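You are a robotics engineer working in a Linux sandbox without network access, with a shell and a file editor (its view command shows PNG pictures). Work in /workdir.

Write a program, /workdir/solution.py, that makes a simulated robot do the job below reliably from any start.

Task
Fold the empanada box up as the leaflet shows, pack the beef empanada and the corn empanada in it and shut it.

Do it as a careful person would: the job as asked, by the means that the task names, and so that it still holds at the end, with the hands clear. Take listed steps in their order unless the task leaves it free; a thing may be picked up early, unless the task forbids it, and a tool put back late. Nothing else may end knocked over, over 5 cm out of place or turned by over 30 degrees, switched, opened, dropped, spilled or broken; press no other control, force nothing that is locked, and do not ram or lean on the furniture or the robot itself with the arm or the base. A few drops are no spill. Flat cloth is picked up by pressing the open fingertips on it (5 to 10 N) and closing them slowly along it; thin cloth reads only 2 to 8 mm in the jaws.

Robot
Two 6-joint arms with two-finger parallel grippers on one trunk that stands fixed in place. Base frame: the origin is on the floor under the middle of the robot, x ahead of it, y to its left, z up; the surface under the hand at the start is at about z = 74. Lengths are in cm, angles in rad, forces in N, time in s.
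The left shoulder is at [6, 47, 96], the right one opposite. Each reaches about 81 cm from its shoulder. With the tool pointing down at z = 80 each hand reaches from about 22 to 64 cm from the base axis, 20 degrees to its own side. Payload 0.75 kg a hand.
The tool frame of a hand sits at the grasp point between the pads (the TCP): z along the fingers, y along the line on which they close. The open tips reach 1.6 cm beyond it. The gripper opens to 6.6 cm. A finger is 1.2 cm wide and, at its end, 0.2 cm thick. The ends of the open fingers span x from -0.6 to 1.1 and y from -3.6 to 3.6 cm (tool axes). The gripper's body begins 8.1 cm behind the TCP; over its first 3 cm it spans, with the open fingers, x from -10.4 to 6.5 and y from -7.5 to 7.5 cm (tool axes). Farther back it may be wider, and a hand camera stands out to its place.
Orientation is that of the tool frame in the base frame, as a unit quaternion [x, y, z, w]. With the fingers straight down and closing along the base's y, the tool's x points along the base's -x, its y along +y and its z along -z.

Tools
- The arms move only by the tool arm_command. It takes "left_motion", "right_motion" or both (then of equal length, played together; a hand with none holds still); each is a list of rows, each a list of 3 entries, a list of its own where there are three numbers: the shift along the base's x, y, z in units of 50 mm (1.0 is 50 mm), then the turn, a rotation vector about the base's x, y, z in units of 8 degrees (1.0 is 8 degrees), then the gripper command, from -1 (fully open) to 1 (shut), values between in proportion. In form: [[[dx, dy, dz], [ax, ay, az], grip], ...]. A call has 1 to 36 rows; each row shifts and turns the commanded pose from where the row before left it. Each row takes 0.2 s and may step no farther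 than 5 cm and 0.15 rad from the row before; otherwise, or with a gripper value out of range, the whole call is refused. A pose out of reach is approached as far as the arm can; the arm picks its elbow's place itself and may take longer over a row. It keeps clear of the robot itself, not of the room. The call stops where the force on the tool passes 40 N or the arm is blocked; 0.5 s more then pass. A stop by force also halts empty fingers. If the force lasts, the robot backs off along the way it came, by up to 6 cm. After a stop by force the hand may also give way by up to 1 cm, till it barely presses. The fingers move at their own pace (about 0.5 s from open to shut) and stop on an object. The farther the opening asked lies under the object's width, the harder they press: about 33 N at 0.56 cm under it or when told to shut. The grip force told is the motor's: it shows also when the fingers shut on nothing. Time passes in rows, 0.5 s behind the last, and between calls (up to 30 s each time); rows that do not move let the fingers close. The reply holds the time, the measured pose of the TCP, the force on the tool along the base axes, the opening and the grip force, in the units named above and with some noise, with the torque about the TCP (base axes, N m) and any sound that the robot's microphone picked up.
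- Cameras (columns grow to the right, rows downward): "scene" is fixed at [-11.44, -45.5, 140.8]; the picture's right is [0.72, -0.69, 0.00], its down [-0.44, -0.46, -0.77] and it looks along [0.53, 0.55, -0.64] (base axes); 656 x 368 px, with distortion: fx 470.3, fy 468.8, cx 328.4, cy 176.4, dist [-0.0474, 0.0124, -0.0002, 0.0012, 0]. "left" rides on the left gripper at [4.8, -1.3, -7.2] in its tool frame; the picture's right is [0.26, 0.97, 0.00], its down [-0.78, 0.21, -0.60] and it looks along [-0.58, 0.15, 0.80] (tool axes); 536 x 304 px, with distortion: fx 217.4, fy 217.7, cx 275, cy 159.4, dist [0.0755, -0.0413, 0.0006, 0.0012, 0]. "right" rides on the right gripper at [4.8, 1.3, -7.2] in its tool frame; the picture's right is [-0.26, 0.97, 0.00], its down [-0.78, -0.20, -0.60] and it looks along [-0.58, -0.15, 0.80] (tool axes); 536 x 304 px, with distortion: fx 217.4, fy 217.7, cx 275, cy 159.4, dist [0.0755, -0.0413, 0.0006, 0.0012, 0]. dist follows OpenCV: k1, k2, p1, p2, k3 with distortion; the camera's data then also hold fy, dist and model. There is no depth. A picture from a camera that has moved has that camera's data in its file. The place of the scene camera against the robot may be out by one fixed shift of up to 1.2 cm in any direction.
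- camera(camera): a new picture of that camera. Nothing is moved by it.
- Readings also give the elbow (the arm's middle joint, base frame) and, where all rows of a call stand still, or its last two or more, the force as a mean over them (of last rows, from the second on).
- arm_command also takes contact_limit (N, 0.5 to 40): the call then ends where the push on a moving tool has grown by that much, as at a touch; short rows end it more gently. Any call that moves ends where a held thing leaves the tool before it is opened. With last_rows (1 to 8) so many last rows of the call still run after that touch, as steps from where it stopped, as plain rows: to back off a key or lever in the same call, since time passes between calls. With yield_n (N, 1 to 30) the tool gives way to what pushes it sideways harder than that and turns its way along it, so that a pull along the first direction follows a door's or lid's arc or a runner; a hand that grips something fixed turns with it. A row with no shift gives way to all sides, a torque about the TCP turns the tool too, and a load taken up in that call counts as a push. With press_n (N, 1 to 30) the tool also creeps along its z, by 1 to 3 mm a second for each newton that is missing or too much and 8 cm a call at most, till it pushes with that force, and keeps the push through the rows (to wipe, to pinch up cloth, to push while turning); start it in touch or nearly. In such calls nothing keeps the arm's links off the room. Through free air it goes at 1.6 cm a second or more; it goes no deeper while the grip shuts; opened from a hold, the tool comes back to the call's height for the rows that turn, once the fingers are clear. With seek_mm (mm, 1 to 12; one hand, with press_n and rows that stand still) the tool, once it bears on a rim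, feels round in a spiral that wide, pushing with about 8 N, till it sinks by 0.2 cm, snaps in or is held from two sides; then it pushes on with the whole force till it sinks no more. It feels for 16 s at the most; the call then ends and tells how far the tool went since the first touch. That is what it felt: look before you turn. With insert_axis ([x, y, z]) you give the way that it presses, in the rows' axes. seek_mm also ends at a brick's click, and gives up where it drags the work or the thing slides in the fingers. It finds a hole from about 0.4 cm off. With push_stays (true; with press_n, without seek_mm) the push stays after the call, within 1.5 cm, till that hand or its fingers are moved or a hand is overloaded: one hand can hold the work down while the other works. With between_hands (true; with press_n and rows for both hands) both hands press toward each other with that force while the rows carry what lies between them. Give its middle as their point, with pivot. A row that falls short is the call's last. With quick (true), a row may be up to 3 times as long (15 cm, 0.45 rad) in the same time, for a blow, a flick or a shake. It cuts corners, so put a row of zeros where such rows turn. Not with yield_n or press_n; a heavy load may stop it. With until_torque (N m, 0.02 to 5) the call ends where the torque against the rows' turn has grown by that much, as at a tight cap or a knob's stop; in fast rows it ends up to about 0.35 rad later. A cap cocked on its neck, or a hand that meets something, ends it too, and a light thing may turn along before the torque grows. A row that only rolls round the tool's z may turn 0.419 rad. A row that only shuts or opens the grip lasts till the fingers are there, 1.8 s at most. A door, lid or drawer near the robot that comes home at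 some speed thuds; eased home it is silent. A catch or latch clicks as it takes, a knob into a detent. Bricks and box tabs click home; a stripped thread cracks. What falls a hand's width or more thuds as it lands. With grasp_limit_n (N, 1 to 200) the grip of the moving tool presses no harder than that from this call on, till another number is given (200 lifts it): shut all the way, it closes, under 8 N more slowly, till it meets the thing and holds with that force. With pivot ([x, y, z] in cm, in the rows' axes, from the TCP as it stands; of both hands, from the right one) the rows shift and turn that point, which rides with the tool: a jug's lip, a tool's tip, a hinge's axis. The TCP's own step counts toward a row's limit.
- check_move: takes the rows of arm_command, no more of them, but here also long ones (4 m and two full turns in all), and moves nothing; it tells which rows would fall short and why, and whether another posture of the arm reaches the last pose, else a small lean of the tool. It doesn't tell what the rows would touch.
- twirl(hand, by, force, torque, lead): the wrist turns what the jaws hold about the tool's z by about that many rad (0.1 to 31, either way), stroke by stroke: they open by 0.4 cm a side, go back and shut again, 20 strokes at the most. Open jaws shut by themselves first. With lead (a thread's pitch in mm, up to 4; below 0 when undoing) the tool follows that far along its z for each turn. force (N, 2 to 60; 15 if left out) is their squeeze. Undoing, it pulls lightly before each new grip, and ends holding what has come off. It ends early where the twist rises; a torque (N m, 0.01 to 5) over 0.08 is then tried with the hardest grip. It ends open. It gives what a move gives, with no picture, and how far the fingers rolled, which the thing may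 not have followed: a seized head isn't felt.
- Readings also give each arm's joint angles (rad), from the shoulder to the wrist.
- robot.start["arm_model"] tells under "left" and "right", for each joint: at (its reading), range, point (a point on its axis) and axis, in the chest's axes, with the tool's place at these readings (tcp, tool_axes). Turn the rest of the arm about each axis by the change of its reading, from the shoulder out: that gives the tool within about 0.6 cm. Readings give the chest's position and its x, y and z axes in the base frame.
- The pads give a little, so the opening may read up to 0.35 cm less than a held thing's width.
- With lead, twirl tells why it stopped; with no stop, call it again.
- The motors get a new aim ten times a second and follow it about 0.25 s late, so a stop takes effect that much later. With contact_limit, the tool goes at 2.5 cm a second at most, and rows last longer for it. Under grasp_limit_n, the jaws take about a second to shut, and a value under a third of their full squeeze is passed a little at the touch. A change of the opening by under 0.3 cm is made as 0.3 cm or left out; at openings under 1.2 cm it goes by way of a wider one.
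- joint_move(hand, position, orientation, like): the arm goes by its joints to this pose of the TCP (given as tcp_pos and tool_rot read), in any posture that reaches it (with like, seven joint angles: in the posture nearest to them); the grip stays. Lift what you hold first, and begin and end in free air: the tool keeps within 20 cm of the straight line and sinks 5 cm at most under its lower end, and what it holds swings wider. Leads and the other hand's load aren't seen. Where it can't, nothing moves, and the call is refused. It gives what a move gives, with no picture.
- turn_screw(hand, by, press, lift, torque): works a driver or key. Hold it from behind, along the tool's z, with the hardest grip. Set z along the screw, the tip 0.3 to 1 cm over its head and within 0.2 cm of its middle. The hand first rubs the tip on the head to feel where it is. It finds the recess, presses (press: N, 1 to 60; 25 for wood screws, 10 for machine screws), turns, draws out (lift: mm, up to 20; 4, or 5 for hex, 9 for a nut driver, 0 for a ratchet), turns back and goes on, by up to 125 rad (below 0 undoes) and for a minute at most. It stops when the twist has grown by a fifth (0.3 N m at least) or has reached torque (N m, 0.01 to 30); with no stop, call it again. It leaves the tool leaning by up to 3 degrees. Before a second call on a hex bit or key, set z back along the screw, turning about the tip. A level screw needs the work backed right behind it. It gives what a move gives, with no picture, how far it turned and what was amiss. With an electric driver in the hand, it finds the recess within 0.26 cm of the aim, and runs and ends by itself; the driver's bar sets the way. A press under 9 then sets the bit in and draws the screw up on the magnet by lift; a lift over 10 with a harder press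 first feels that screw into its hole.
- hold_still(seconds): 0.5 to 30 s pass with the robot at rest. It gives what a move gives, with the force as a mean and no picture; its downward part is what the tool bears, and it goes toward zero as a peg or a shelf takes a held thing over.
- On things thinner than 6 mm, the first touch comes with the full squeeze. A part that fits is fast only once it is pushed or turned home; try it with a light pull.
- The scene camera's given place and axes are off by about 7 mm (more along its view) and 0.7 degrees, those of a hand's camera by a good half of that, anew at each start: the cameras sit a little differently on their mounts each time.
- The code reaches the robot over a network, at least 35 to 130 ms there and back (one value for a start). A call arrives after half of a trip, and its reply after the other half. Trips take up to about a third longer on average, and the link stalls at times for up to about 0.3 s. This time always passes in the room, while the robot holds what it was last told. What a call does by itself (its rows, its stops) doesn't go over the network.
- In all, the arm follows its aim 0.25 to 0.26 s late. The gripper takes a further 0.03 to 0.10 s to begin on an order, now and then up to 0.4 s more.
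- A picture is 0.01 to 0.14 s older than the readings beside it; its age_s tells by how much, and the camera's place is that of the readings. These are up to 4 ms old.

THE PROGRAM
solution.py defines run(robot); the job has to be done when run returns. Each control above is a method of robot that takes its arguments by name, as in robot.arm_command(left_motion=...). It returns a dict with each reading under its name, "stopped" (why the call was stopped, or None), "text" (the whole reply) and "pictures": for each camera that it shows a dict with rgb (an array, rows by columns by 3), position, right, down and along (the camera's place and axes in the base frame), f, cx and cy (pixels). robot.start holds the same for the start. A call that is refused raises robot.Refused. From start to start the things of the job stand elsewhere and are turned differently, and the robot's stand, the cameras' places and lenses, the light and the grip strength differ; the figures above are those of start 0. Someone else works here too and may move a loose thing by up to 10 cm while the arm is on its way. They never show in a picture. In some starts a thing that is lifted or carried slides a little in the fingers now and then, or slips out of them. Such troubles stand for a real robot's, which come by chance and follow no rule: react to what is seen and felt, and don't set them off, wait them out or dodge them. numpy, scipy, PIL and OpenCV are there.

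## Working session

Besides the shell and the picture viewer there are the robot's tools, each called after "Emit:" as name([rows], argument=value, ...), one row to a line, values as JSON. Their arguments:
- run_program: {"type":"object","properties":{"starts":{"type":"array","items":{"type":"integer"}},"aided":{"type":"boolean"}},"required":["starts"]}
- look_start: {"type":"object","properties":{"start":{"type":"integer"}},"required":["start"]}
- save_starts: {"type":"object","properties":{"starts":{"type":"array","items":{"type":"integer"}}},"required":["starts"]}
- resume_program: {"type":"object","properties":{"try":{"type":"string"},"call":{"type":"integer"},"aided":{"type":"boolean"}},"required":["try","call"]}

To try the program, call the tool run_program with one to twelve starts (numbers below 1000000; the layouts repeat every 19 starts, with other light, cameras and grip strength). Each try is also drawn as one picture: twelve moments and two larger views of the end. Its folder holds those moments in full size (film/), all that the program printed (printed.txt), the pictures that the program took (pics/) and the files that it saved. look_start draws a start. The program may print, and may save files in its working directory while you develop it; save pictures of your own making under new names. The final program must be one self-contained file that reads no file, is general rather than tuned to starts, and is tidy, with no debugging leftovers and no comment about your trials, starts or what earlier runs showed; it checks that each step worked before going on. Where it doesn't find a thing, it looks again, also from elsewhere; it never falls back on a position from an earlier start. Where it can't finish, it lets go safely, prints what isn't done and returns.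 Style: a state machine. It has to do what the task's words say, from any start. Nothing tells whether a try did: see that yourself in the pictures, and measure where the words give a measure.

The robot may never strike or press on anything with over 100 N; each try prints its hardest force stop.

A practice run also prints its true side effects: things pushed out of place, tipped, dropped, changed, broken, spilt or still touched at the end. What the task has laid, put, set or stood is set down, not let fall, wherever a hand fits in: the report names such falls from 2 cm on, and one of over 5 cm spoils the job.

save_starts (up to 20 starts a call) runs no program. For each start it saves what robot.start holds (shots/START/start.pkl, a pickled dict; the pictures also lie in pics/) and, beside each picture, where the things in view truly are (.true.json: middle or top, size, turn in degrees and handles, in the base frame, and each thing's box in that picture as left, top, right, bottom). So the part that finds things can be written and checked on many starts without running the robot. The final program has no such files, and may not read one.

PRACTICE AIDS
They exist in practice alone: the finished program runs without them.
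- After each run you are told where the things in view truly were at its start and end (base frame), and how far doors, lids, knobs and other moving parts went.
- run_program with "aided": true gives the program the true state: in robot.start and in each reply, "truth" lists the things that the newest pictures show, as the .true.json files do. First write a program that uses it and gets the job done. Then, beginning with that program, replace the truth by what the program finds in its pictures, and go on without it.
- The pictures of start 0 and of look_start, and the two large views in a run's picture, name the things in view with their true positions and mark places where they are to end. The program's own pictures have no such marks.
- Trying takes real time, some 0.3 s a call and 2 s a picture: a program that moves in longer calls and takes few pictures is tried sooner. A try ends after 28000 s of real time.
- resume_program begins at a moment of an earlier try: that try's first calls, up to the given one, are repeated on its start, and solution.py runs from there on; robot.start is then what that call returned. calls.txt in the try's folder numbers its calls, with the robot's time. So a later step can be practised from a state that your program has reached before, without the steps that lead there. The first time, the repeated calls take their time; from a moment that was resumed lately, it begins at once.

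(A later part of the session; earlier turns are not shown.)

Emit:
run_program(starts=[19,20,22,24,25,28,29,31], aided=false)

```text
start 19: the program ran to its end; ended at 1572 s after 507 calls; force stops 0; side effects: none; picture: runs/074_start19/film.png
truly, at the start (base frame, cm): empanada box middle [41.8, 21.8, 74.1], turned 164.0 degrees; beef empanada middle [34.4, -21.6, 76.1], turned 32.0 degrees; empanada box inside top [41.7, 21.7, 74.3], turned 164.0 degrees; corn empanada middle [38.7, -30.7, 76.1], turned 17.0 degrees; serving board middle [36.5, -26.1, 74.4], turned 25.0 degrees; empanada box lid flap middle [34.0, -5.3, 74.1], turned to 0.0 degrees (shut 90.0, open 0.0); empanada box right lid wing middle [27.3, 5.6, 74.1], turned to 0.0 degrees (shut 90.0, open 0.0); empanada box right back ear middle [29.1, 15.2, 74.1], turned to 0.0 degrees (shut 90.0, open 0.0); empanada box left lid wing middle [45.4, 0.4, 74.1], turned to 0.0 degrees (shut 90.0, open 0.0); empanada box lid middle [36.5, 3.3, 74.1], turned to 0.0 degrees (shut 90.0, open 0.0); empanada box back wall middle [39.1, 12.3, 74.1], turned to -0.0 degrees (shut 90.0, open 0.0); empanada box right side middle [31.8, 24.7, 74.1], turned to 0.0 degrees (shut 90.0, open 0.0); empanada box left back ear middle [49.1, 9.5, 74.1], turned to 0.0 degrees (shut 90.0, open 0.0); empanada box left side middle [51.8, 19.0, 74.1], turned to 0.0 degrees (shut 90.0, open 0.0); empanada box right front ear middle [34.6, 34.5, 74.1], turned to -0.0 degrees (shut 90.0, open 0.0); empanada box front wall middle [44.5, 31.4, 74.1], turned to -0.0 degrees (shut 90.0, open 0.0)
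truly, at the end (base frame, cm): serving board middle [36.5, -26.1, 74.4], turned 25.0 degrees; empanada box left back ear middle [28.6, 17.0, 76.4], turned to 89.5 degrees (shut 90.0, open 0.0); empanada box back wall middle [34.2, 17.6, 76.4], turned to 87.3 degrees (shut 90.0, open 0.0); empanada box lid middle [34.4, 10.5, 78.5], turned to 93.8 degrees (shut 90.0, open 0.0); empanada box left lid wing middle [26.9, 10.1, 76.8], turned to 96.5 degrees (shut 90.0, open 0.0); empanada box left side middle [26.3, 9.6, 76.4], turned to 89.4 degrees (shut 90.0, open 0.0); empanada box right side middle [42.6, 10.1, 76.4], turned to 89.3 degrees (shut 90.0, open 0.0)
truly, parts that move: empanada box lid flap turns from 90 (shut) to 0 (open) degrees: 0 at the start, 0 to 111.1 on the way, 85.9 at the end; empanada box right lid wing turns from 90 (shut) to 0 (open) degrees: 0 at the start, 0 to 172 on the way, 95.6 at the end; empanada box right back ear turns from 90 (shut) to 0 (open) degrees: 0 at the start, -1.7 to 149.9 on the way, 89.7 at the end; empanada box left lid wing turns from 90 (shut) to 0 (open) degrees: 0 at the start, -0.1 to 172 on the way, 96.5 at the end; empanada box lid turns from 90 (shut) to 0 (open) degrees: 0 at the start, -0.1 to 97.3 on the way, 93.8 at the end; empanada box back wall turns from 90 (shut) to 0 (open) degrees: -0 at the start, -3.6 to 90.6 on the way, 87.3 at the end; empanada box right side turns from 90 (shut) to 0 (open) degrees: 0 at the start, 0 to 136 on the way, 89.3 at the end; empanada box left back ear turns from 90 (shut) to 0 (open) degrees: 0 at the start, -2.7 to 150.4 on the way, 89.5 at the end
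The box is folded, packed and shut.

start 20: the program ran to its end; ended at 1957 s after 635 calls; force stops 0; side effects: none; picture: runs/074_start20/film.png
truly, at the start (base frame, cm): empanada box middle [42.9, 31.8, 74.1], turned 161.0 degrees; beef empanada middle [50.0, -16.2, 76.1], turned -113.0 degrees; empanada box inside top [42.8, 31.6, 74.3], turned 161.0 degrees; corn empanada middle [41.4, -11.1, 76.1], turned -128.0 degrees; empanada box right back ear middle [29.8, 25.8, 74.1], turned to 0.0 degrees (shut 90.0, open 0.0); empanada box back wall middle [39.7, 22.4, 74.1], turned to -0.0 degrees (shut 90.0, open 0.0); empanada box right side middle [33.0, 35.1, 74.1], turned to 0.0 degrees (shut 90.0, open 0.0); empanada box right lid wing middle [27.6, 16.2, 74.1], turned to 0.0 degrees (shut 90.0, open 0.0); empanada box lid middle [36.6, 13.5, 74.1], turned to 0.0 degrees (shut 90.0, open 0.0); empanada box left back ear middle [49.5, 19.1, 74.1], turned to 0.0 degrees (shut 90.0, open 0.0); empanada box left lid wing middle [45.4, 10.2, 74.1], turned to 0.0 degrees (shut 90.0, open 0.0); empanada box left side middle [52.7, 28.4, 74.1], turned to 0.0 degrees (shut 90.0, open 0.0); empanada box right front ear middle [36.3, 44.8, 74.1], turned to -0.0 degrees (shut 90.0, open 0.0); empanada box lid flap middle [33.7, 5.0, 74.1], turned to 0.0 degrees (shut 90.0, open 0.0); empanada box front wall middle [46.1, 41.2, 74.1], turned to -0.0 degrees (shut 90.0, open 0.0); empanada box wall top middle [46.9, 43.6, 74.1], turned to -0.0 degrees (shut 90.0, open 0.0)
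truly, at the end (base frame, cm): empanada box middle [34.2, 8.5, 74.1], turned -2.0 degrees; empanada box left back ear middle [28.9, 16.0, 76.4], turned to 90.3 degrees (shut 90.0, open 0.0); empanada box back wall middle [34.6, 16.2, 76.4], turned to 87.9 degrees (shut 90.0, open 0.0); empanada box lid middle [34.3, 9.1, 78.4], turned to 94.0 degrees (shut 90.0, open 0.0); serving board middle [45.7, -13.6, 74.4], turned -120.0 degrees; empanada box left lid wing middle [26.7, 9.2, 76.7], turned to 95.7 degrees (shut 90.0, open 0.0); empanada box left side middle [26.1, 8.8, 76.4], turned to 89.4 degrees (shut 90.0, open 0.0); empanada box right side middle [42.4, 8.1, 76.4], turned to 89.4 degrees (shut 90.0, open 0.0); empanada box wall top middle [33.9, 1.1, 78.7], turned to 79.7 degrees (shut 90.0, open 0.0)
truly, parts that move: empanada box right back ear turns from 90 (shut) to 0 (open) degrees: 0 at the start, 0 to 150.5 on the way, 89.4 at the end; empanada box back wall turns from 90 (shut) to 0 (open) degrees: -0 at the start, -3.6 to 90.5 on the way, 87.9 at the end; empanada box right side turns from 90 (shut) to 0 (open) degrees: 0 at the start, 0 to 134.2 on the way, 89.4 at the end; empanada box right lid wing turns from 90 (shut) to 0 (open) degrees: 0 at the start, 0 to 172 on the way, 95.7 at the end; empanada box lid turns from 90 (shut) to 0 (open) degrees: 0 at the start, -1.2 to 100.8 on the way, 94 at the end; empanada box left back ear turns from 90 (shut) to 0 (open) degrees: 0 at the start, -5.4 to 143.9 on the way, 90.3 at the end; empanada box left lid wing turns from 90 (shut) to 0 (open) degrees: 0 at the start, 0 to 172 on the way, 95.7 at the end; empanada box left side turns from 90 (shut) to 0 (open) degrees: 0 at the start, 0 to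 138 on the way, 89.4 at the end
wings: the wing+ is not in the fingers
pack: stopped in row 5 (right hand): the held thing left the tool; the commanded pose is now the measured one
The box is folded, packed and shut.

start 22: the program ran to its end; ended at 2534 s after 847 calls; force stops 0; side effects: none; picture: runs/074_start22/film.png
truly, at the start (base frame, cm): empanada box middle [48.3, 34.3, 74.1], turned -9.0 degrees; beef empanada middle [48.0, -8.9, 76.1], turned -108.0 degrees; empanada box inside top [48.4, 34.4, 74.3], turned -9.0 degrees; corn empanada middle [39.0, -4.7, 76.1], turned -123.0 degrees; serving board middle [43.5, -6.8, 74.4], turned -115.0 degrees; empanada box left side middle [38.0, 35.8, 74.1], turned to 0.0 degrees (shut 90.0, open 0.0); empanada box left front ear middle [36.5, 25.7, 74.1], turned to -0.0 degrees (shut 90.0, open 0.0); empanada box front wall middle [46.9, 24.4, 74.1], turned to -0.0 degrees (shut 90.0, open 0.0); empanada box wall top middle [46.5, 21.9, 74.1], turned to -0.0 degrees (shut 90.0, open 0.0); empanada box left back ear middle [39.5, 45.6, 74.1], turned to 0.0 degrees (shut 90.0, open 0.0); empanada box inner wall middle [46.1, 19.4, 74.1], turned to 0.0 degrees (shut 90.0, open 0.0); empanada box back wall middle [49.8, 44.1, 74.1], turned to -0.0 degrees (shut 90.0, open 0.0); empanada box right side middle [58.6, 32.7, 74.1], turned to 0.0 degrees (shut 90.0, open 0.0); empanada box right front ear middle [57.1, 22.6, 74.1], turned to -0.0 degrees (shut 90.0, open 0.0); empanada box right back ear middle [60.1, 42.5, 74.1], turned to 0.0 degrees (shut 90.0, open 0.0); empanada box left lid wing middle [42.0, 55.0, 74.1], turned to 0.0 degrees (shut 90.0, open 0.0)
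truly, at the end (base frame, cm): empanada box middle [30.9, 18.9, 74.1], turned 1.0 degrees; empanada box inside top [30.9, 19.0, 74.3], turned 1.0 degrees; empanada box back wall middle [30.8, 26.6, 76.4], turned to 87.3 degrees (shut 90.0, open 0.0); empanada box lid middle [30.9, 19.6, 78.4], turned to 94.6 degrees (shut 90.0, open 0.0); empanada box left lid wing middle [23.4, 19.2, 76.7], turned to 95.9 degrees (shut 90.0, open 0.0); empanada box left side middle [22.8, 18.7, 76.4], turned to 89.6 degrees (shut 90.0, open 0.0); empanada box right side middle [39.1, 19.1, 76.4], turned to 89.6 degrees (shut 90.0, open 0.0); empanada box wall top middle [31.1, 11.5, 78.7], turned to 80.1 degrees (shut 90.0, open 0.0); empanada box lid flap middle [31.1, 12.4, 76.3], turned to 85.0 degrees (shut 90.0, open 0.0); empanada box inner wall middle [31.1, 11.9, 76.5], turned to 98.9 degrees (shut 90.0, open 0.0); empanada box front wall middle [31.1, 11.2, 76.4], turned to 89.4 degrees (shut 90.0, open 0.0); serving board middle [43.5, -6.8, 74.4], turned -115.0 degrees
truly, parts that move: empanada box left side turns from 90 (shut) to 0 (open) degrees: 0 at the start, 0 to 136.9 on the way, 89.6 at the end; empanada box left front ear turns from 90 (shut) to 0 (open) degrees: -0 at the start, -3.3 to 122 on the way, 89.6 at the end; empanada box front wall turns from 90 (shut) to 0 (open) degrees: -0 at the start, -3.8 to 95.9 on the way, 89.4 at the end; empanada box wall top turns from 90 (shut) to 0 (open) degrees: -0 at the start, -0.2 to 107.8 on the way, 80.1 at the end; empanada box left back ear turns from 90 (shut) to 0 (open) degrees: 0 at the start, -3.2 to 150.3 on the way, 89.4 at the end; empanada box inner wall turns from 90 (shut) to 0 (open) degrees: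 0 at the start, 0 to 132.8 on the way, 98.9 at the end; empanada box back wall turns from 90 (shut) to 0 (open) degrees: -0 at the start, -1.7 to 90.6 on the way, 87.3 at the end; empanada box right side turns from 90 (shut) to 0 (open) degrees: 0 at the start, 0 to 128.9 on the way, 89.6 at the end
sides: a move fell short
sides: a move fell short
sides: a move fell short
front: no free way for the right hand
front: the box is not where it was
front: the box is not where it was
wings: the wing+ is not in the fingers
The box is folded, packed and shut.

start 24: the program ran to its end; ended at 1650 s after 534 calls; force stops 0; side effects: none; picture: runs/074_start24/film.png
truly, at the start (base frame, cm): empanada box middle [40.1, 23.6, 74.1], turned -24.0 degrees; beef empanada middle [48.5, -14.2, 76.1], turned 26.0 degrees; empanada box inside top [40.2, 23.8, 74.3], turned -24.0 degrees; corn empanada middle [51.8, -23.6, 76.1], turned 11.0 degrees; empanada box back wall middle [44.2, 32.7, 74.1], turned to -0.0 degrees (shut 90.0, open 0.0); empanada box left back ear middle [34.6, 36.8, 74.1], turned to 0.0 degrees (shut 90.0, open 0.0); empanada box inner wall middle [34.1, 9.8, 74.1], turned to 0.0 degrees (shut 90.0, open 0.0); empanada box left side middle [30.6, 27.8, 74.1], turned to 0.0 degrees (shut 90.0, open 0.0); empanada box right back ear middle [53.6, 28.4, 74.1], turned to 0.0 degrees (shut 90.0, open 0.0); empanada box lid middle [48.0, 41.3, 74.1], turned to 0.0 degrees (shut 90.0, open 0.0); empanada box right side middle [49.7, 19.4, 74.1], turned to 0.0 degrees (shut 90.0, open 0.0); empanada box wall top middle [35.1, 12.2, 74.1], turned to -0.0 degrees (shut 90.0, open 0.0); empanada box left lid wing middle [39.5, 45.3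, 74.1], turned to 0.0 degrees (shut 90.0, open 0.0); empanada box right front ear middle [45.5, 10.1, 74.1], turned to -0.0 degrees (shut 90.0, open 0.0); empanada box front wall middle [36.1, 14.5, 74.1], turned to -0.0 degrees (shut 90.0, open 0.0); serving board middle [50.2, -18.9, 74.4], turned 19.0 degrees
truly, at the end (base frame, cm): empanada box left back ear middle [30.3, 14.5, 76.4], turned to 89.4 degrees (shut 90.0, open 0.0); empanada box back wall middle [35.9, 15.0, 76.4], turned to 87.4 degrees (shut 90.0, open 0.0); serving board middle [50.2, -18.9, 74.4], turned 19.0 degrees; empanada box lid middle [36.0, 7.9, 78.4], turned to 94.5 degrees (shut 90.0, open 0.0); empanada box left lid wing middle [28.5, 7.6, 76.7], turned to 96.9 degrees (shut 90.0, open 0.0); empanada box left side middle [27.8, 7.1, 76.4], turned to 89.6 degrees (shut 90.0, open 0.0); empanada box wall top middle [36.1, -0.1, 78.7], turned to 81.0 degrees (shut 90.0, open 0.0)
truly, parts that move: empanada box back wall turns from 90 (shut) to 0 (open) degrees: -0 at the start, -1.4 to 90.6 on the way, 87.4 at the end; empanada box left back ear turns from 90 (shut) to 0 (open) degrees: 0 at the start, -0.2 to 149.9 on the way, 89.4 at the end; empanada box inner wall turns from 90 (shut) to 0 (open) degrees: 0 at the start, 0 to 108.2 on the way, 98 at the end; empanada box left side turns from 90 (shut) to 0 (open) degrees: 0 at the start, 0 to 131.8 on the way, 89.6 at the end; empanada box right back ear turns from 90 (shut) to 0 (open) degrees: 0 at the start, -1.4 to 150.8 on the way, 89.5 at the end; empanada box lid turns from 90 (shut) to 0 (open) degrees: 0 at the start, -0.3 to 97 on the way, 94.5 at the end; empanada box right side turns from 90 (shut) to 0 (open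) degrees: 0 at the start, 0 to 135.4 on the way, 89.5 at the end; empanada box wall top turns from 90 (shut) to 0 (open) degrees: -0 at the start, -0.2 to 111.6 on the way, 81 at the end
The box is folded, packed and shut.

start 25: the program ran to its end; ended at 1876 s after 581 calls; force stops 0; side effects: none; picture: runs/074_start25/film.png
truly, at the start (base frame, cm): empanada box middle [29.7, 29.9, 74.1], turned -161.0 degrees; beef empanada middle [25.7, -6.2, 76.1], turned 36.0 degrees; empanada box inside top [29.7, 29.8, 74.3], turned -161.0 degrees; corn empanada middle [30.5, -14.9, 76.1], turned 21.0 degrees; empanada box left side middle [39.5, 33.3, 74.1], turned to 0.0 degrees (shut 90.0, open 0.0); empanada box left front ear middle [36.2, 42.9, 74.1], turned to -0.0 degrees (shut 90.0, open 0.0); empanada box front wall middle [26.5, 39.3, 74.1], turned to -0.0 degrees (shut 90.0, open 0.0); empanada box left back ear middle [42.7, 23.9, 74.1], turned to 0.0 degrees (shut 90.0, open 0.0); empanada box back wall middle [32.9, 20.5, 74.1], turned to -0.0 degrees (shut 90.0, open 0.0); empanada box wall top middle [25.6, 41.8, 74.1], turned to -0.0 degrees (shut 90.0, open 0.0); empanada box inner wall middle [24.8, 44.2, 74.1], turned to 0.0 degrees (shut 90.0, open 0.0); empanada box right side middle [19.8, 26.6, 74.1], turned to 0.0 degrees (shut 90.0, open 0.0); empanada box right back ear middle [23.0, 17.2, 74.1], turned to 0.0 degrees (shut 90.0, open 0.0); serving board middle [28.1, -10.5, 74.4], turned 29.0 degrees; empanada box left lid wing middle [44.9, 14.4, 74.1], turned to 0.0 degrees (shut 90.0, open 0.0); empanada box lid middle [35.9, 11.6, 74.1], turned to 0.0 degrees (shut 90.0, open 0.0)
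truly, at the end (base frame, cm): empanada box left back ear middle [35.7, 13.5, 76.4], turned to 89.4 degrees (shut 90.0, open 0.0); serving board middle [28.1, -10.5, 74.4], turned 29.0 degrees; empanada box back wall middle [41.3, 13.8, 76.4], turned to 88.5 degrees (shut 90.0, open 0.0); empanada box left lid wing middle [33.7, 6.5, 76.6], turned to 95.8 degrees (shut 90.0, open 0.0); empanada box left side middle [33.1, 6.1, 76.4], turned to 89.5 degrees (shut 90.0, open 0.0); empanada box lid middle [41.3, 6.7, 78.3], turned to 94.1 degrees (shut 90.0, open 0.0)
truly, parts that move: empanada box left side turns from 90 (shut) to 0 (open) degrees: 0 at the start, 0 to 142.1 on the way, 89.5 at the end; empanada box left front ear turns from 90 (shut) to 0 (open) degrees: -0 at the start, -12.4 to 121.9 on the way, 89.6 at the end; empanada box front wall turns from 90 (shut) to 0 (open) degrees: -0 at the start, -0 to 90.5 on the way, 89.4 at the end; empanada box left back ear turns from 90 (shut) to 0 (open) degrees: 0 at the start, -15.4 to 150.1 on the way, 89.4 at the end; empanada box back wall turns from 90 (shut) to 0 (open) degrees: -0 at the start, -2.1 to 90.6 on the way, 88.5 at the end; empanada box wall top turns from 90 (shut) to 0 (open) degrees: -0 at the start, -0.9 to 109.9 on the way, 81 at the end; empanada box inner wall turns from 90 (shut) to 0 (open) degrees: 0 at the start, 0 to 110.1 on the way, 98 at the end; empanada box right side turns from 90 (shut) to 0 (open) degrees: 0 at the start, -0.1 to 142.4 on the way, 89.6 at the end
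flap: out of the right arm's reach
The box is folded, packed and shut.

start 28: the program ran to its end; ended at 1605 s after 510 calls; force stops 0; side effects: none; picture: runs/074_start28/film.png
truly, at the start (base frame, cm): empanada box middle [37.9, 21.7, 74.1], turned 163.0 degrees; beef empanada middle [48.5, -19.5, 76.1], turned 9.0 degrees; empanada box inside top [37.8, 21.5, 74.3], turned 163.0 degrees; corn empanada middle [48.8, -29.5, 76.1], turned -6.0 degrees; empanada box lid flap middle [29.7, -5.4, 74.1], turned to 0.0 degrees (shut 90.0, open 0.0); empanada box left lid wing middle [41.2, 0.2, 74.1], turned to 0.0 degrees (shut 90.0, open 0.0); empanada box lid middle [32.3, 3.2, 74.1], turned to 0.0 degrees (shut 90.0, open 0.0); empanada box right lid wing middle [23.2, 5.6, 74.1], turned to 0.0 degrees (shut 90.0, open 0.0); serving board middle [48.6, -24.5, 74.4], turned 2.0 degrees; empanada box right back ear middle [25.1, 15.2, 74.1], turned to 0.0 degrees (shut 90.0, open 0.0); empanada box back wall middle [35.0, 12.2, 74.1], turned to -0.0 degrees (shut 90.0, open 0.0); empanada box left back ear middle [45.0, 9.2, 74.1], turned to 0.0 degrees (shut 90.0, open 0.0); empanada box right side middle [27.9, 24.7, 74.1], turned to 0.0 degrees (shut 90.0, open 0.0); empanada box left side middle [47.8, 18.7, 74.1], turned to 0.0 degrees (shut 90.0, open 0.0); empanada box right front ear middle [30.8, 34.4, 74.1], turned to -0.0 degrees (shut 90.0, open 0.0); empanada box front wall middle [40.7, 31.2, 74.1], turned to -0.0 degrees (shut 90.0, open 0.0)
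truly, at the end (base frame, cm): empanada box back wall middle [35.9, 16.6, 76.4], turned to 88.2 degrees (shut 90.0, open 0.0); serving board middle [48.7, -24.5, 74.4], turned 2.0 degrees; empanada box left lid wing middle [27.6, 10.1, 76.8], turned to 95.7 degrees (shut 90.0, open 0.0); empanada box lid middle [35.1, 9.6, 78.5], turned to 92.8 degrees (shut 90.0, open 0.0); empanada box left side middle [26.9, 9.8, 76.4], turned to 89.2 degrees (shut 90.0, open 0.0); empanada box right side middle [43.2, 8.1, 76.4], turned to 89.2 degrees (shut 90.0, open 0.0)
truly, parts that move: empanada box lid flap turns from 90 (shut) to 0 (open) degrees: 0 at the start, -8.6 to 116.6 on the way, 87 at the end; empanada box left lid wing turns from 90 (shut) to 0 (open) degrees: 0 at the start, 0 to 172 on the way, 95.7 at the end; empanada box lid turns from 90 (shut) to 0 (open) degrees: 0 at the start, -0.3 to 97.7 on the way, 92.8 at the end; empanada box right lid wing turns from 90 (shut) to 0 (open) degrees: 0 at the start, 0 to 172 on the way, 95.6 at the end; empanada box right back ear turns from 90 (shut) to 0 (open) degrees: 0 at the start, -3.9 to 150.2 on the way, 90.7 at the end; empanada box back wall turns from 90 (shut) to 0 (open) degrees: -0 at the start, -3.5 to 90.6 on the way, 88.2 at the end; empanada box left back ear turns from 90 (shut) to 0 (open) degrees: 0 at the start, -4.9 to 150.6 on the way, 89.4 at the end; empanada box right side turns from 90 (shut) to 0 (open) degrees: 0 at the start, 0 to 137.4 on the way, 89.2 at the end
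The box is folded, packed and shut.

start 29: the program ran to its end; ended at 1777 s after 584 calls; force stops 1, the hardest at 41 N; side effects: none; picture: runs/074_start29/film.png
truly, at the start (base frame, cm): empanada box middle [47.5, 27.0, 74.1], turned 161.0 degrees; beef empanada middle [58.4, -11.0, 76.1], turned -62.0 degrees; empanada box inside top [47.5, 26.8, 74.3], turned 161.0 degrees; corn empanada middle [49.1, -14.6, 76.1], turned -77.0 degrees; empanada box right back ear middle [34.5, 20.9, 74.1], turned to 0.0 degrees (shut 90.0, open 0.0); empanada box right side middle [37.7, 30.3, 74.1], turned to 0.0 degrees (shut 90.0, open 0.0); empanada box lid flap middle [38.5, 0.2, 74.1], turned to 0.0 degrees (shut 90.0, open 0.0); empanada box back wall middle [44.4, 17.5, 74.1], turned to -0.0 degrees (shut 90.0, open 0.0); empanada box right lid wing middle [32.3, 11.4, 74.1], turned to 0.0 degrees (shut 90.0, open 0.0); empanada box lid middle [41.4, 8.6, 74.1], turned to 0.0 degrees (shut 90.0, open 0.0); empanada box right front ear middle [40.9, 39.9, 74.1], turned to -0.0 degrees (shut 90.0, open 0.0); serving board middle [53.7, -12.8, 74.4], turned -69.0 degrees; empanada box front wall middle [50.7, 36.4, 74.1], turned to -0.0 degrees (shut 90.0, open 0.0); empanada box left lid wing middle [50.2, 5.4, 74.1], turned to 0.0 degrees (shut 90.0, open 0.0); empanada box left back ear middle [54.2, 14.3, 74.1], turned to 0.0 degrees (shut 90.0, open 0.0); empanada box wall top middle [51.6, 38.8, 74.1], turned to -0.0 degrees (shut 90.0, open 0.0)
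truly, at the end (base frame, cm): empanada box back wall middle [35.0, 14.5, 76.4], turned to 88.1 degrees (shut 90.0, open 0.0); empanada box lid middle [35.5, 7.4, 78.4], turned to 93.9 degrees (shut 90.0, open 0.0); empanada box left lid wing middle [28.0, 6.6, 76.7], turned to 95.9 degrees (shut 90.0, open 0.0); empanada box left side middle [27.4, 6.2, 76.4], turned to 89.4 degrees (shut 90.0, open 0.0); empanada box wall top middle [36.2, -0.5, 78.7], turned to 80.2 degrees (shut 90.0, open 0.0); serving board middle [53.9, -12.7, 74.4], turned -69.0 degrees; empanada box right side middle [43.7, 7.4, 76.4], turned to 89.5 degrees (shut 90.0, open 0.0); empanada box front wall middle [36.2, -0.9, 76.4], turned to 89.4 degrees (shut 90.0, open 0.0)
truly, parts that move: empanada box right back ear turns from 90 (shut) to 0 (open) degrees: 0 at the start, 0 to 149.9 on the way, 90.6 at the end; empanada box right side turns from 90 (shut) to 0 (open) degrees: 0 at the start, 0 to 132.4 on the way, 89.5 at the end; empanada box lid flap turns from 90 (shut) to 0 (open) degrees: 0 at the start, -3.7 to 118.4 on the way, 85.9 at the end; empanada box back wall turns from 90 (shut) to 0 (open) degrees: -0 at the start, -2 to 90.5 on the way, 88.1 at the end; empanada box right lid wing turns from 90 (shut) to 0 (open) degrees: 0 at the start, 0 to 172 on the way, 95.4 at the end; empanada box lid turns from 90 (shut) to 0 (open) degrees: 0 at the start, -0.3 to 97.6 on the way, 93.9 at the end; empanada box right front ear turns from 90 (shut) to 0 (open) degrees: -0 at the start, -0.9 to 122 on the way, 89.6 at the end; empanada box front wall turns from 90 (shut) to 0 (open) degrees: -0 at the start, -0 to 93.8 on the way, 89.4 at the end
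sides: stopped in row 8 (left hand): the force on the tool passed its limit at 41 N (the readings are from after the stop); the commanded pose is now the measured one
front: the box is not where it was
back: the box is not where it was
The box is folded, packed and shut.

start 31: the program ran to its end; ended at 1695 s after 547 calls; force stops 0; side effects: none; picture: runs/074_start31/film.png
truly, at the start (base frame, cm): empanada box middle [33.5, 20.2, 74.1], turned 43.0 degrees; beef empanada middle [31.7, -31.6, 76.1], turned -178.0 degrees; empanada box inside top [33.4, 20.4, 74.3], turned 43.0 degrees; corn empanada middle [32.6, -21.6, 76.1], turned 167.0 degrees; empanada box left side middle [25.9, 13.1, 74.1], turned to 0.0 degrees (shut 90.0, open 0.0); empanada box left front ear middle [32.9, 5.7, 74.1], turned to -0.0 degrees (shut 90.0, open 0.0); empanada box front wall middle [40.3, 13.0, 74.1], turned to -0.0 degrees (shut 90.0, open 0.0); empanada box wall top middle [42.1, 11.1, 74.1], turned to -0.0 degrees (shut 90.0, open 0.0); empanada box inner wall middle [43.8, 9.2, 74.1], turned to 0.0 degrees (shut 90.0, open 0.0); empanada box left back ear middle [19.2, 20.3, 74.1], turned to 0.0 degrees (shut 90.0, open 0.0); empanada box back wall middle [26.7, 27.5, 74.1], turned to -0.0 degrees (shut 90.0, open 0.0); empanada box right side middle [41.1, 27.4, 74.1], turned to -0.0 degrees (shut 90.0, open 0.0); empanada box right front ear middle [48.1, 19.9, 74.1], turned to -0.0 degrees (shut 90.0, open 0.0); serving board middle [32.1, -26.6, 74.4], turned 175.0 degrees; empanada box right back ear middle [34.4, 34.5, 74.1], turned to 0.0 degrees (shut 90.0, open 0.0); empanada box left lid wing middle [13.2, 28.1, 74.1],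 turned to 0.0 degrees (shut 90.0, open 0.0)
truly, at the end (base frame, cm): serving board middle [32.1, -26.6, 74.4], turned 175.0 degrees; empanada box left back ear middle [29.7, 16.3, 76.4], turned to 89.5 degrees (shut 90.0, open 0.0); empanada box back wall middle [35.3, 16.6, 76.4], turned to 88.8 degrees (shut 90.0, open 0.0); empanada box lid middle [35.3, 9.5, 78.4], turned to 93.2 degrees (shut 90.0, open 0.0); empanada box left lid wing middle [27.7, 9.3, 76.7], turned to 95.7 degrees (shut 90.0, open 0.0); empanada box left side middle [27.1, 9.0, 76.4], turned to 89.4 degrees (shut 90.0, open 0.0); empanada box right side middle [43.4, 8.8, 76.4], turned to 89.5 degrees (shut 90.0, open 0.0)
truly, parts that move: empanada box left side turns from 90 (shut) to 0 (open) degrees: 0 at the start, 0 to 136.6 on the way, 89.4 at the end; empanada box left front ear turns from 90 (shut) to 0 (open) degrees: -0 at the start, -4.6 to 122.1 on the way, 89.6 at the end; empanada box front wall turns from 90 (shut) to 0 (open) degrees: -0 at the start, -0 to 92.6 on the way, 89.4 at the end; empanada box wall top turns from 90 (shut) to 0 (open) degrees: -0 at the start, -0 to 115.1 on the way, 81.3 at the end; empanada box inner wall turns from 90 (shut) to 0 (open) degrees: 0 at the start, 0 to 107.8 on the way, 97.7 at the end; empanada box left back ear turns from 90 (shut) to 0 (open) degrees: 0 at the start, -4.5 to 149.9 on the way, 89.5 at the end; empanada box back wall turns from 90 (shut) to 0 (open) degrees: -0 at the start, -3.2 to 90.6 on the way, 88.8 at the end; empanada box right side turns from 90 (shut) to 0 (open) degrees: -0 at the start, -0 to 138 on the way, 89.5 at the end
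flap: out of the right arm's reach
The box is folded, packed and shut.
```

```bash
cd /workdir; ls runs/074_start19/film runs/074_start19 | tr '\n' ' '; ls runs/074_start19/pics/*.png | tail -14 | sed 's/.*\///' | tr '\n' ' '; cmp solution.py built.py
```

```text
runs/074_start19: calls.txt film film.png pics printed.txt solution.py  runs/074_start19/film: 00_0s.png 01_104s.png 02_171s.png 03_315s.png 04_585s.png 05_780s.png 06_937s.png 07_1094s.png 08_1262s.png 09_1417s.png 10_1501s.png 11_1572s.png 492_right.png 494_right.png 496_right.png 504_right.png 509_right.png 511_right.png 513_right.png 515_right.png 523_right.png 529_right.png 531_scene.png 534_scene.png 547_left.png 548_scene.png 
```

View /workdir/runs/074_start20/film.png

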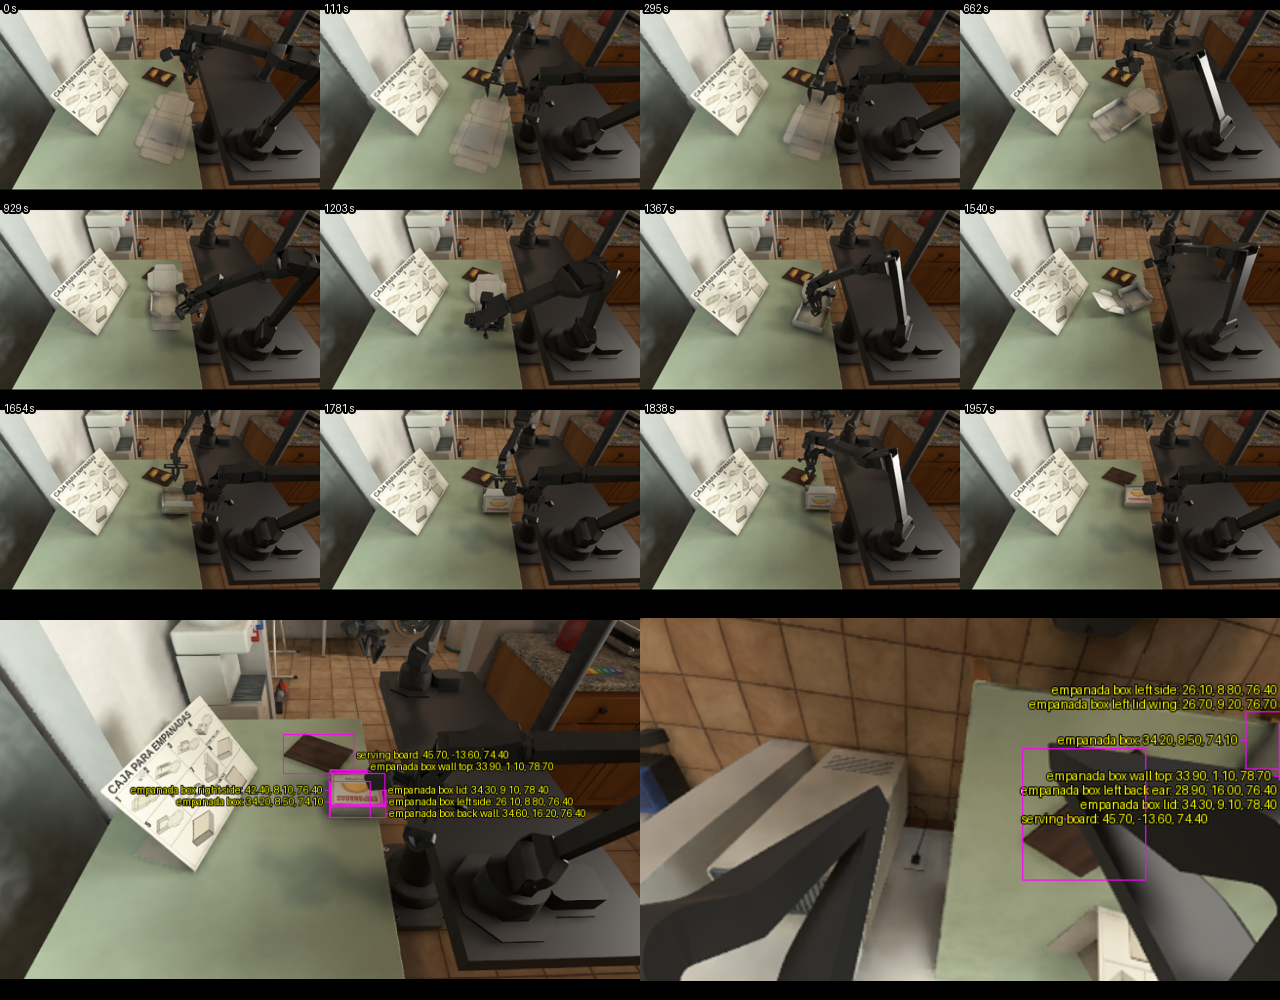

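```bash
cd /workdir && cat > ends.py <<'E'
import sys,glob,cv2,numpy as np,re
ims=[]
for d in sorted(glob.glob(f'/workdir/runs/{sys.argv[1]}_*')):
    fs=sorted(glob.glob(d+'/pics/*.png'),key=lambda f:int(f.split('/')[-1].split('_')[0]))
    def food(f):
        h=cv2.cvtColor(cv2.imread(f),cv2.COLOR_BGR2HSV); return h
    rights=[f for f in fs if f.endswith('right.png')]
    hands=[f for f in fs if not f.endswith('scene.png')]
    k=int(sys.argv[2]) if len(sys.argv)>2 else 1
    for f in (rights[-k],hands[-1]):
        m=cv2.resize(cv2.imread(f),(470,266),interpolation=cv2.INTER_AREA); cv2.putText(m,d.split('_')[-1]+' '+f.split('/')[-1][:-4],(3,15),0,0.55,(0,255,255),1); ims.append(m)
while len(ims)%4: ims.append(ims[0]*0)
cv2.imwrite('/workdir/v/a.png',np.vstack([np.hstack(ims[i:i+4]) for i in range(0,len(ims),4)]))
E
python3 ends.py 074
```

```text
(no output)
```

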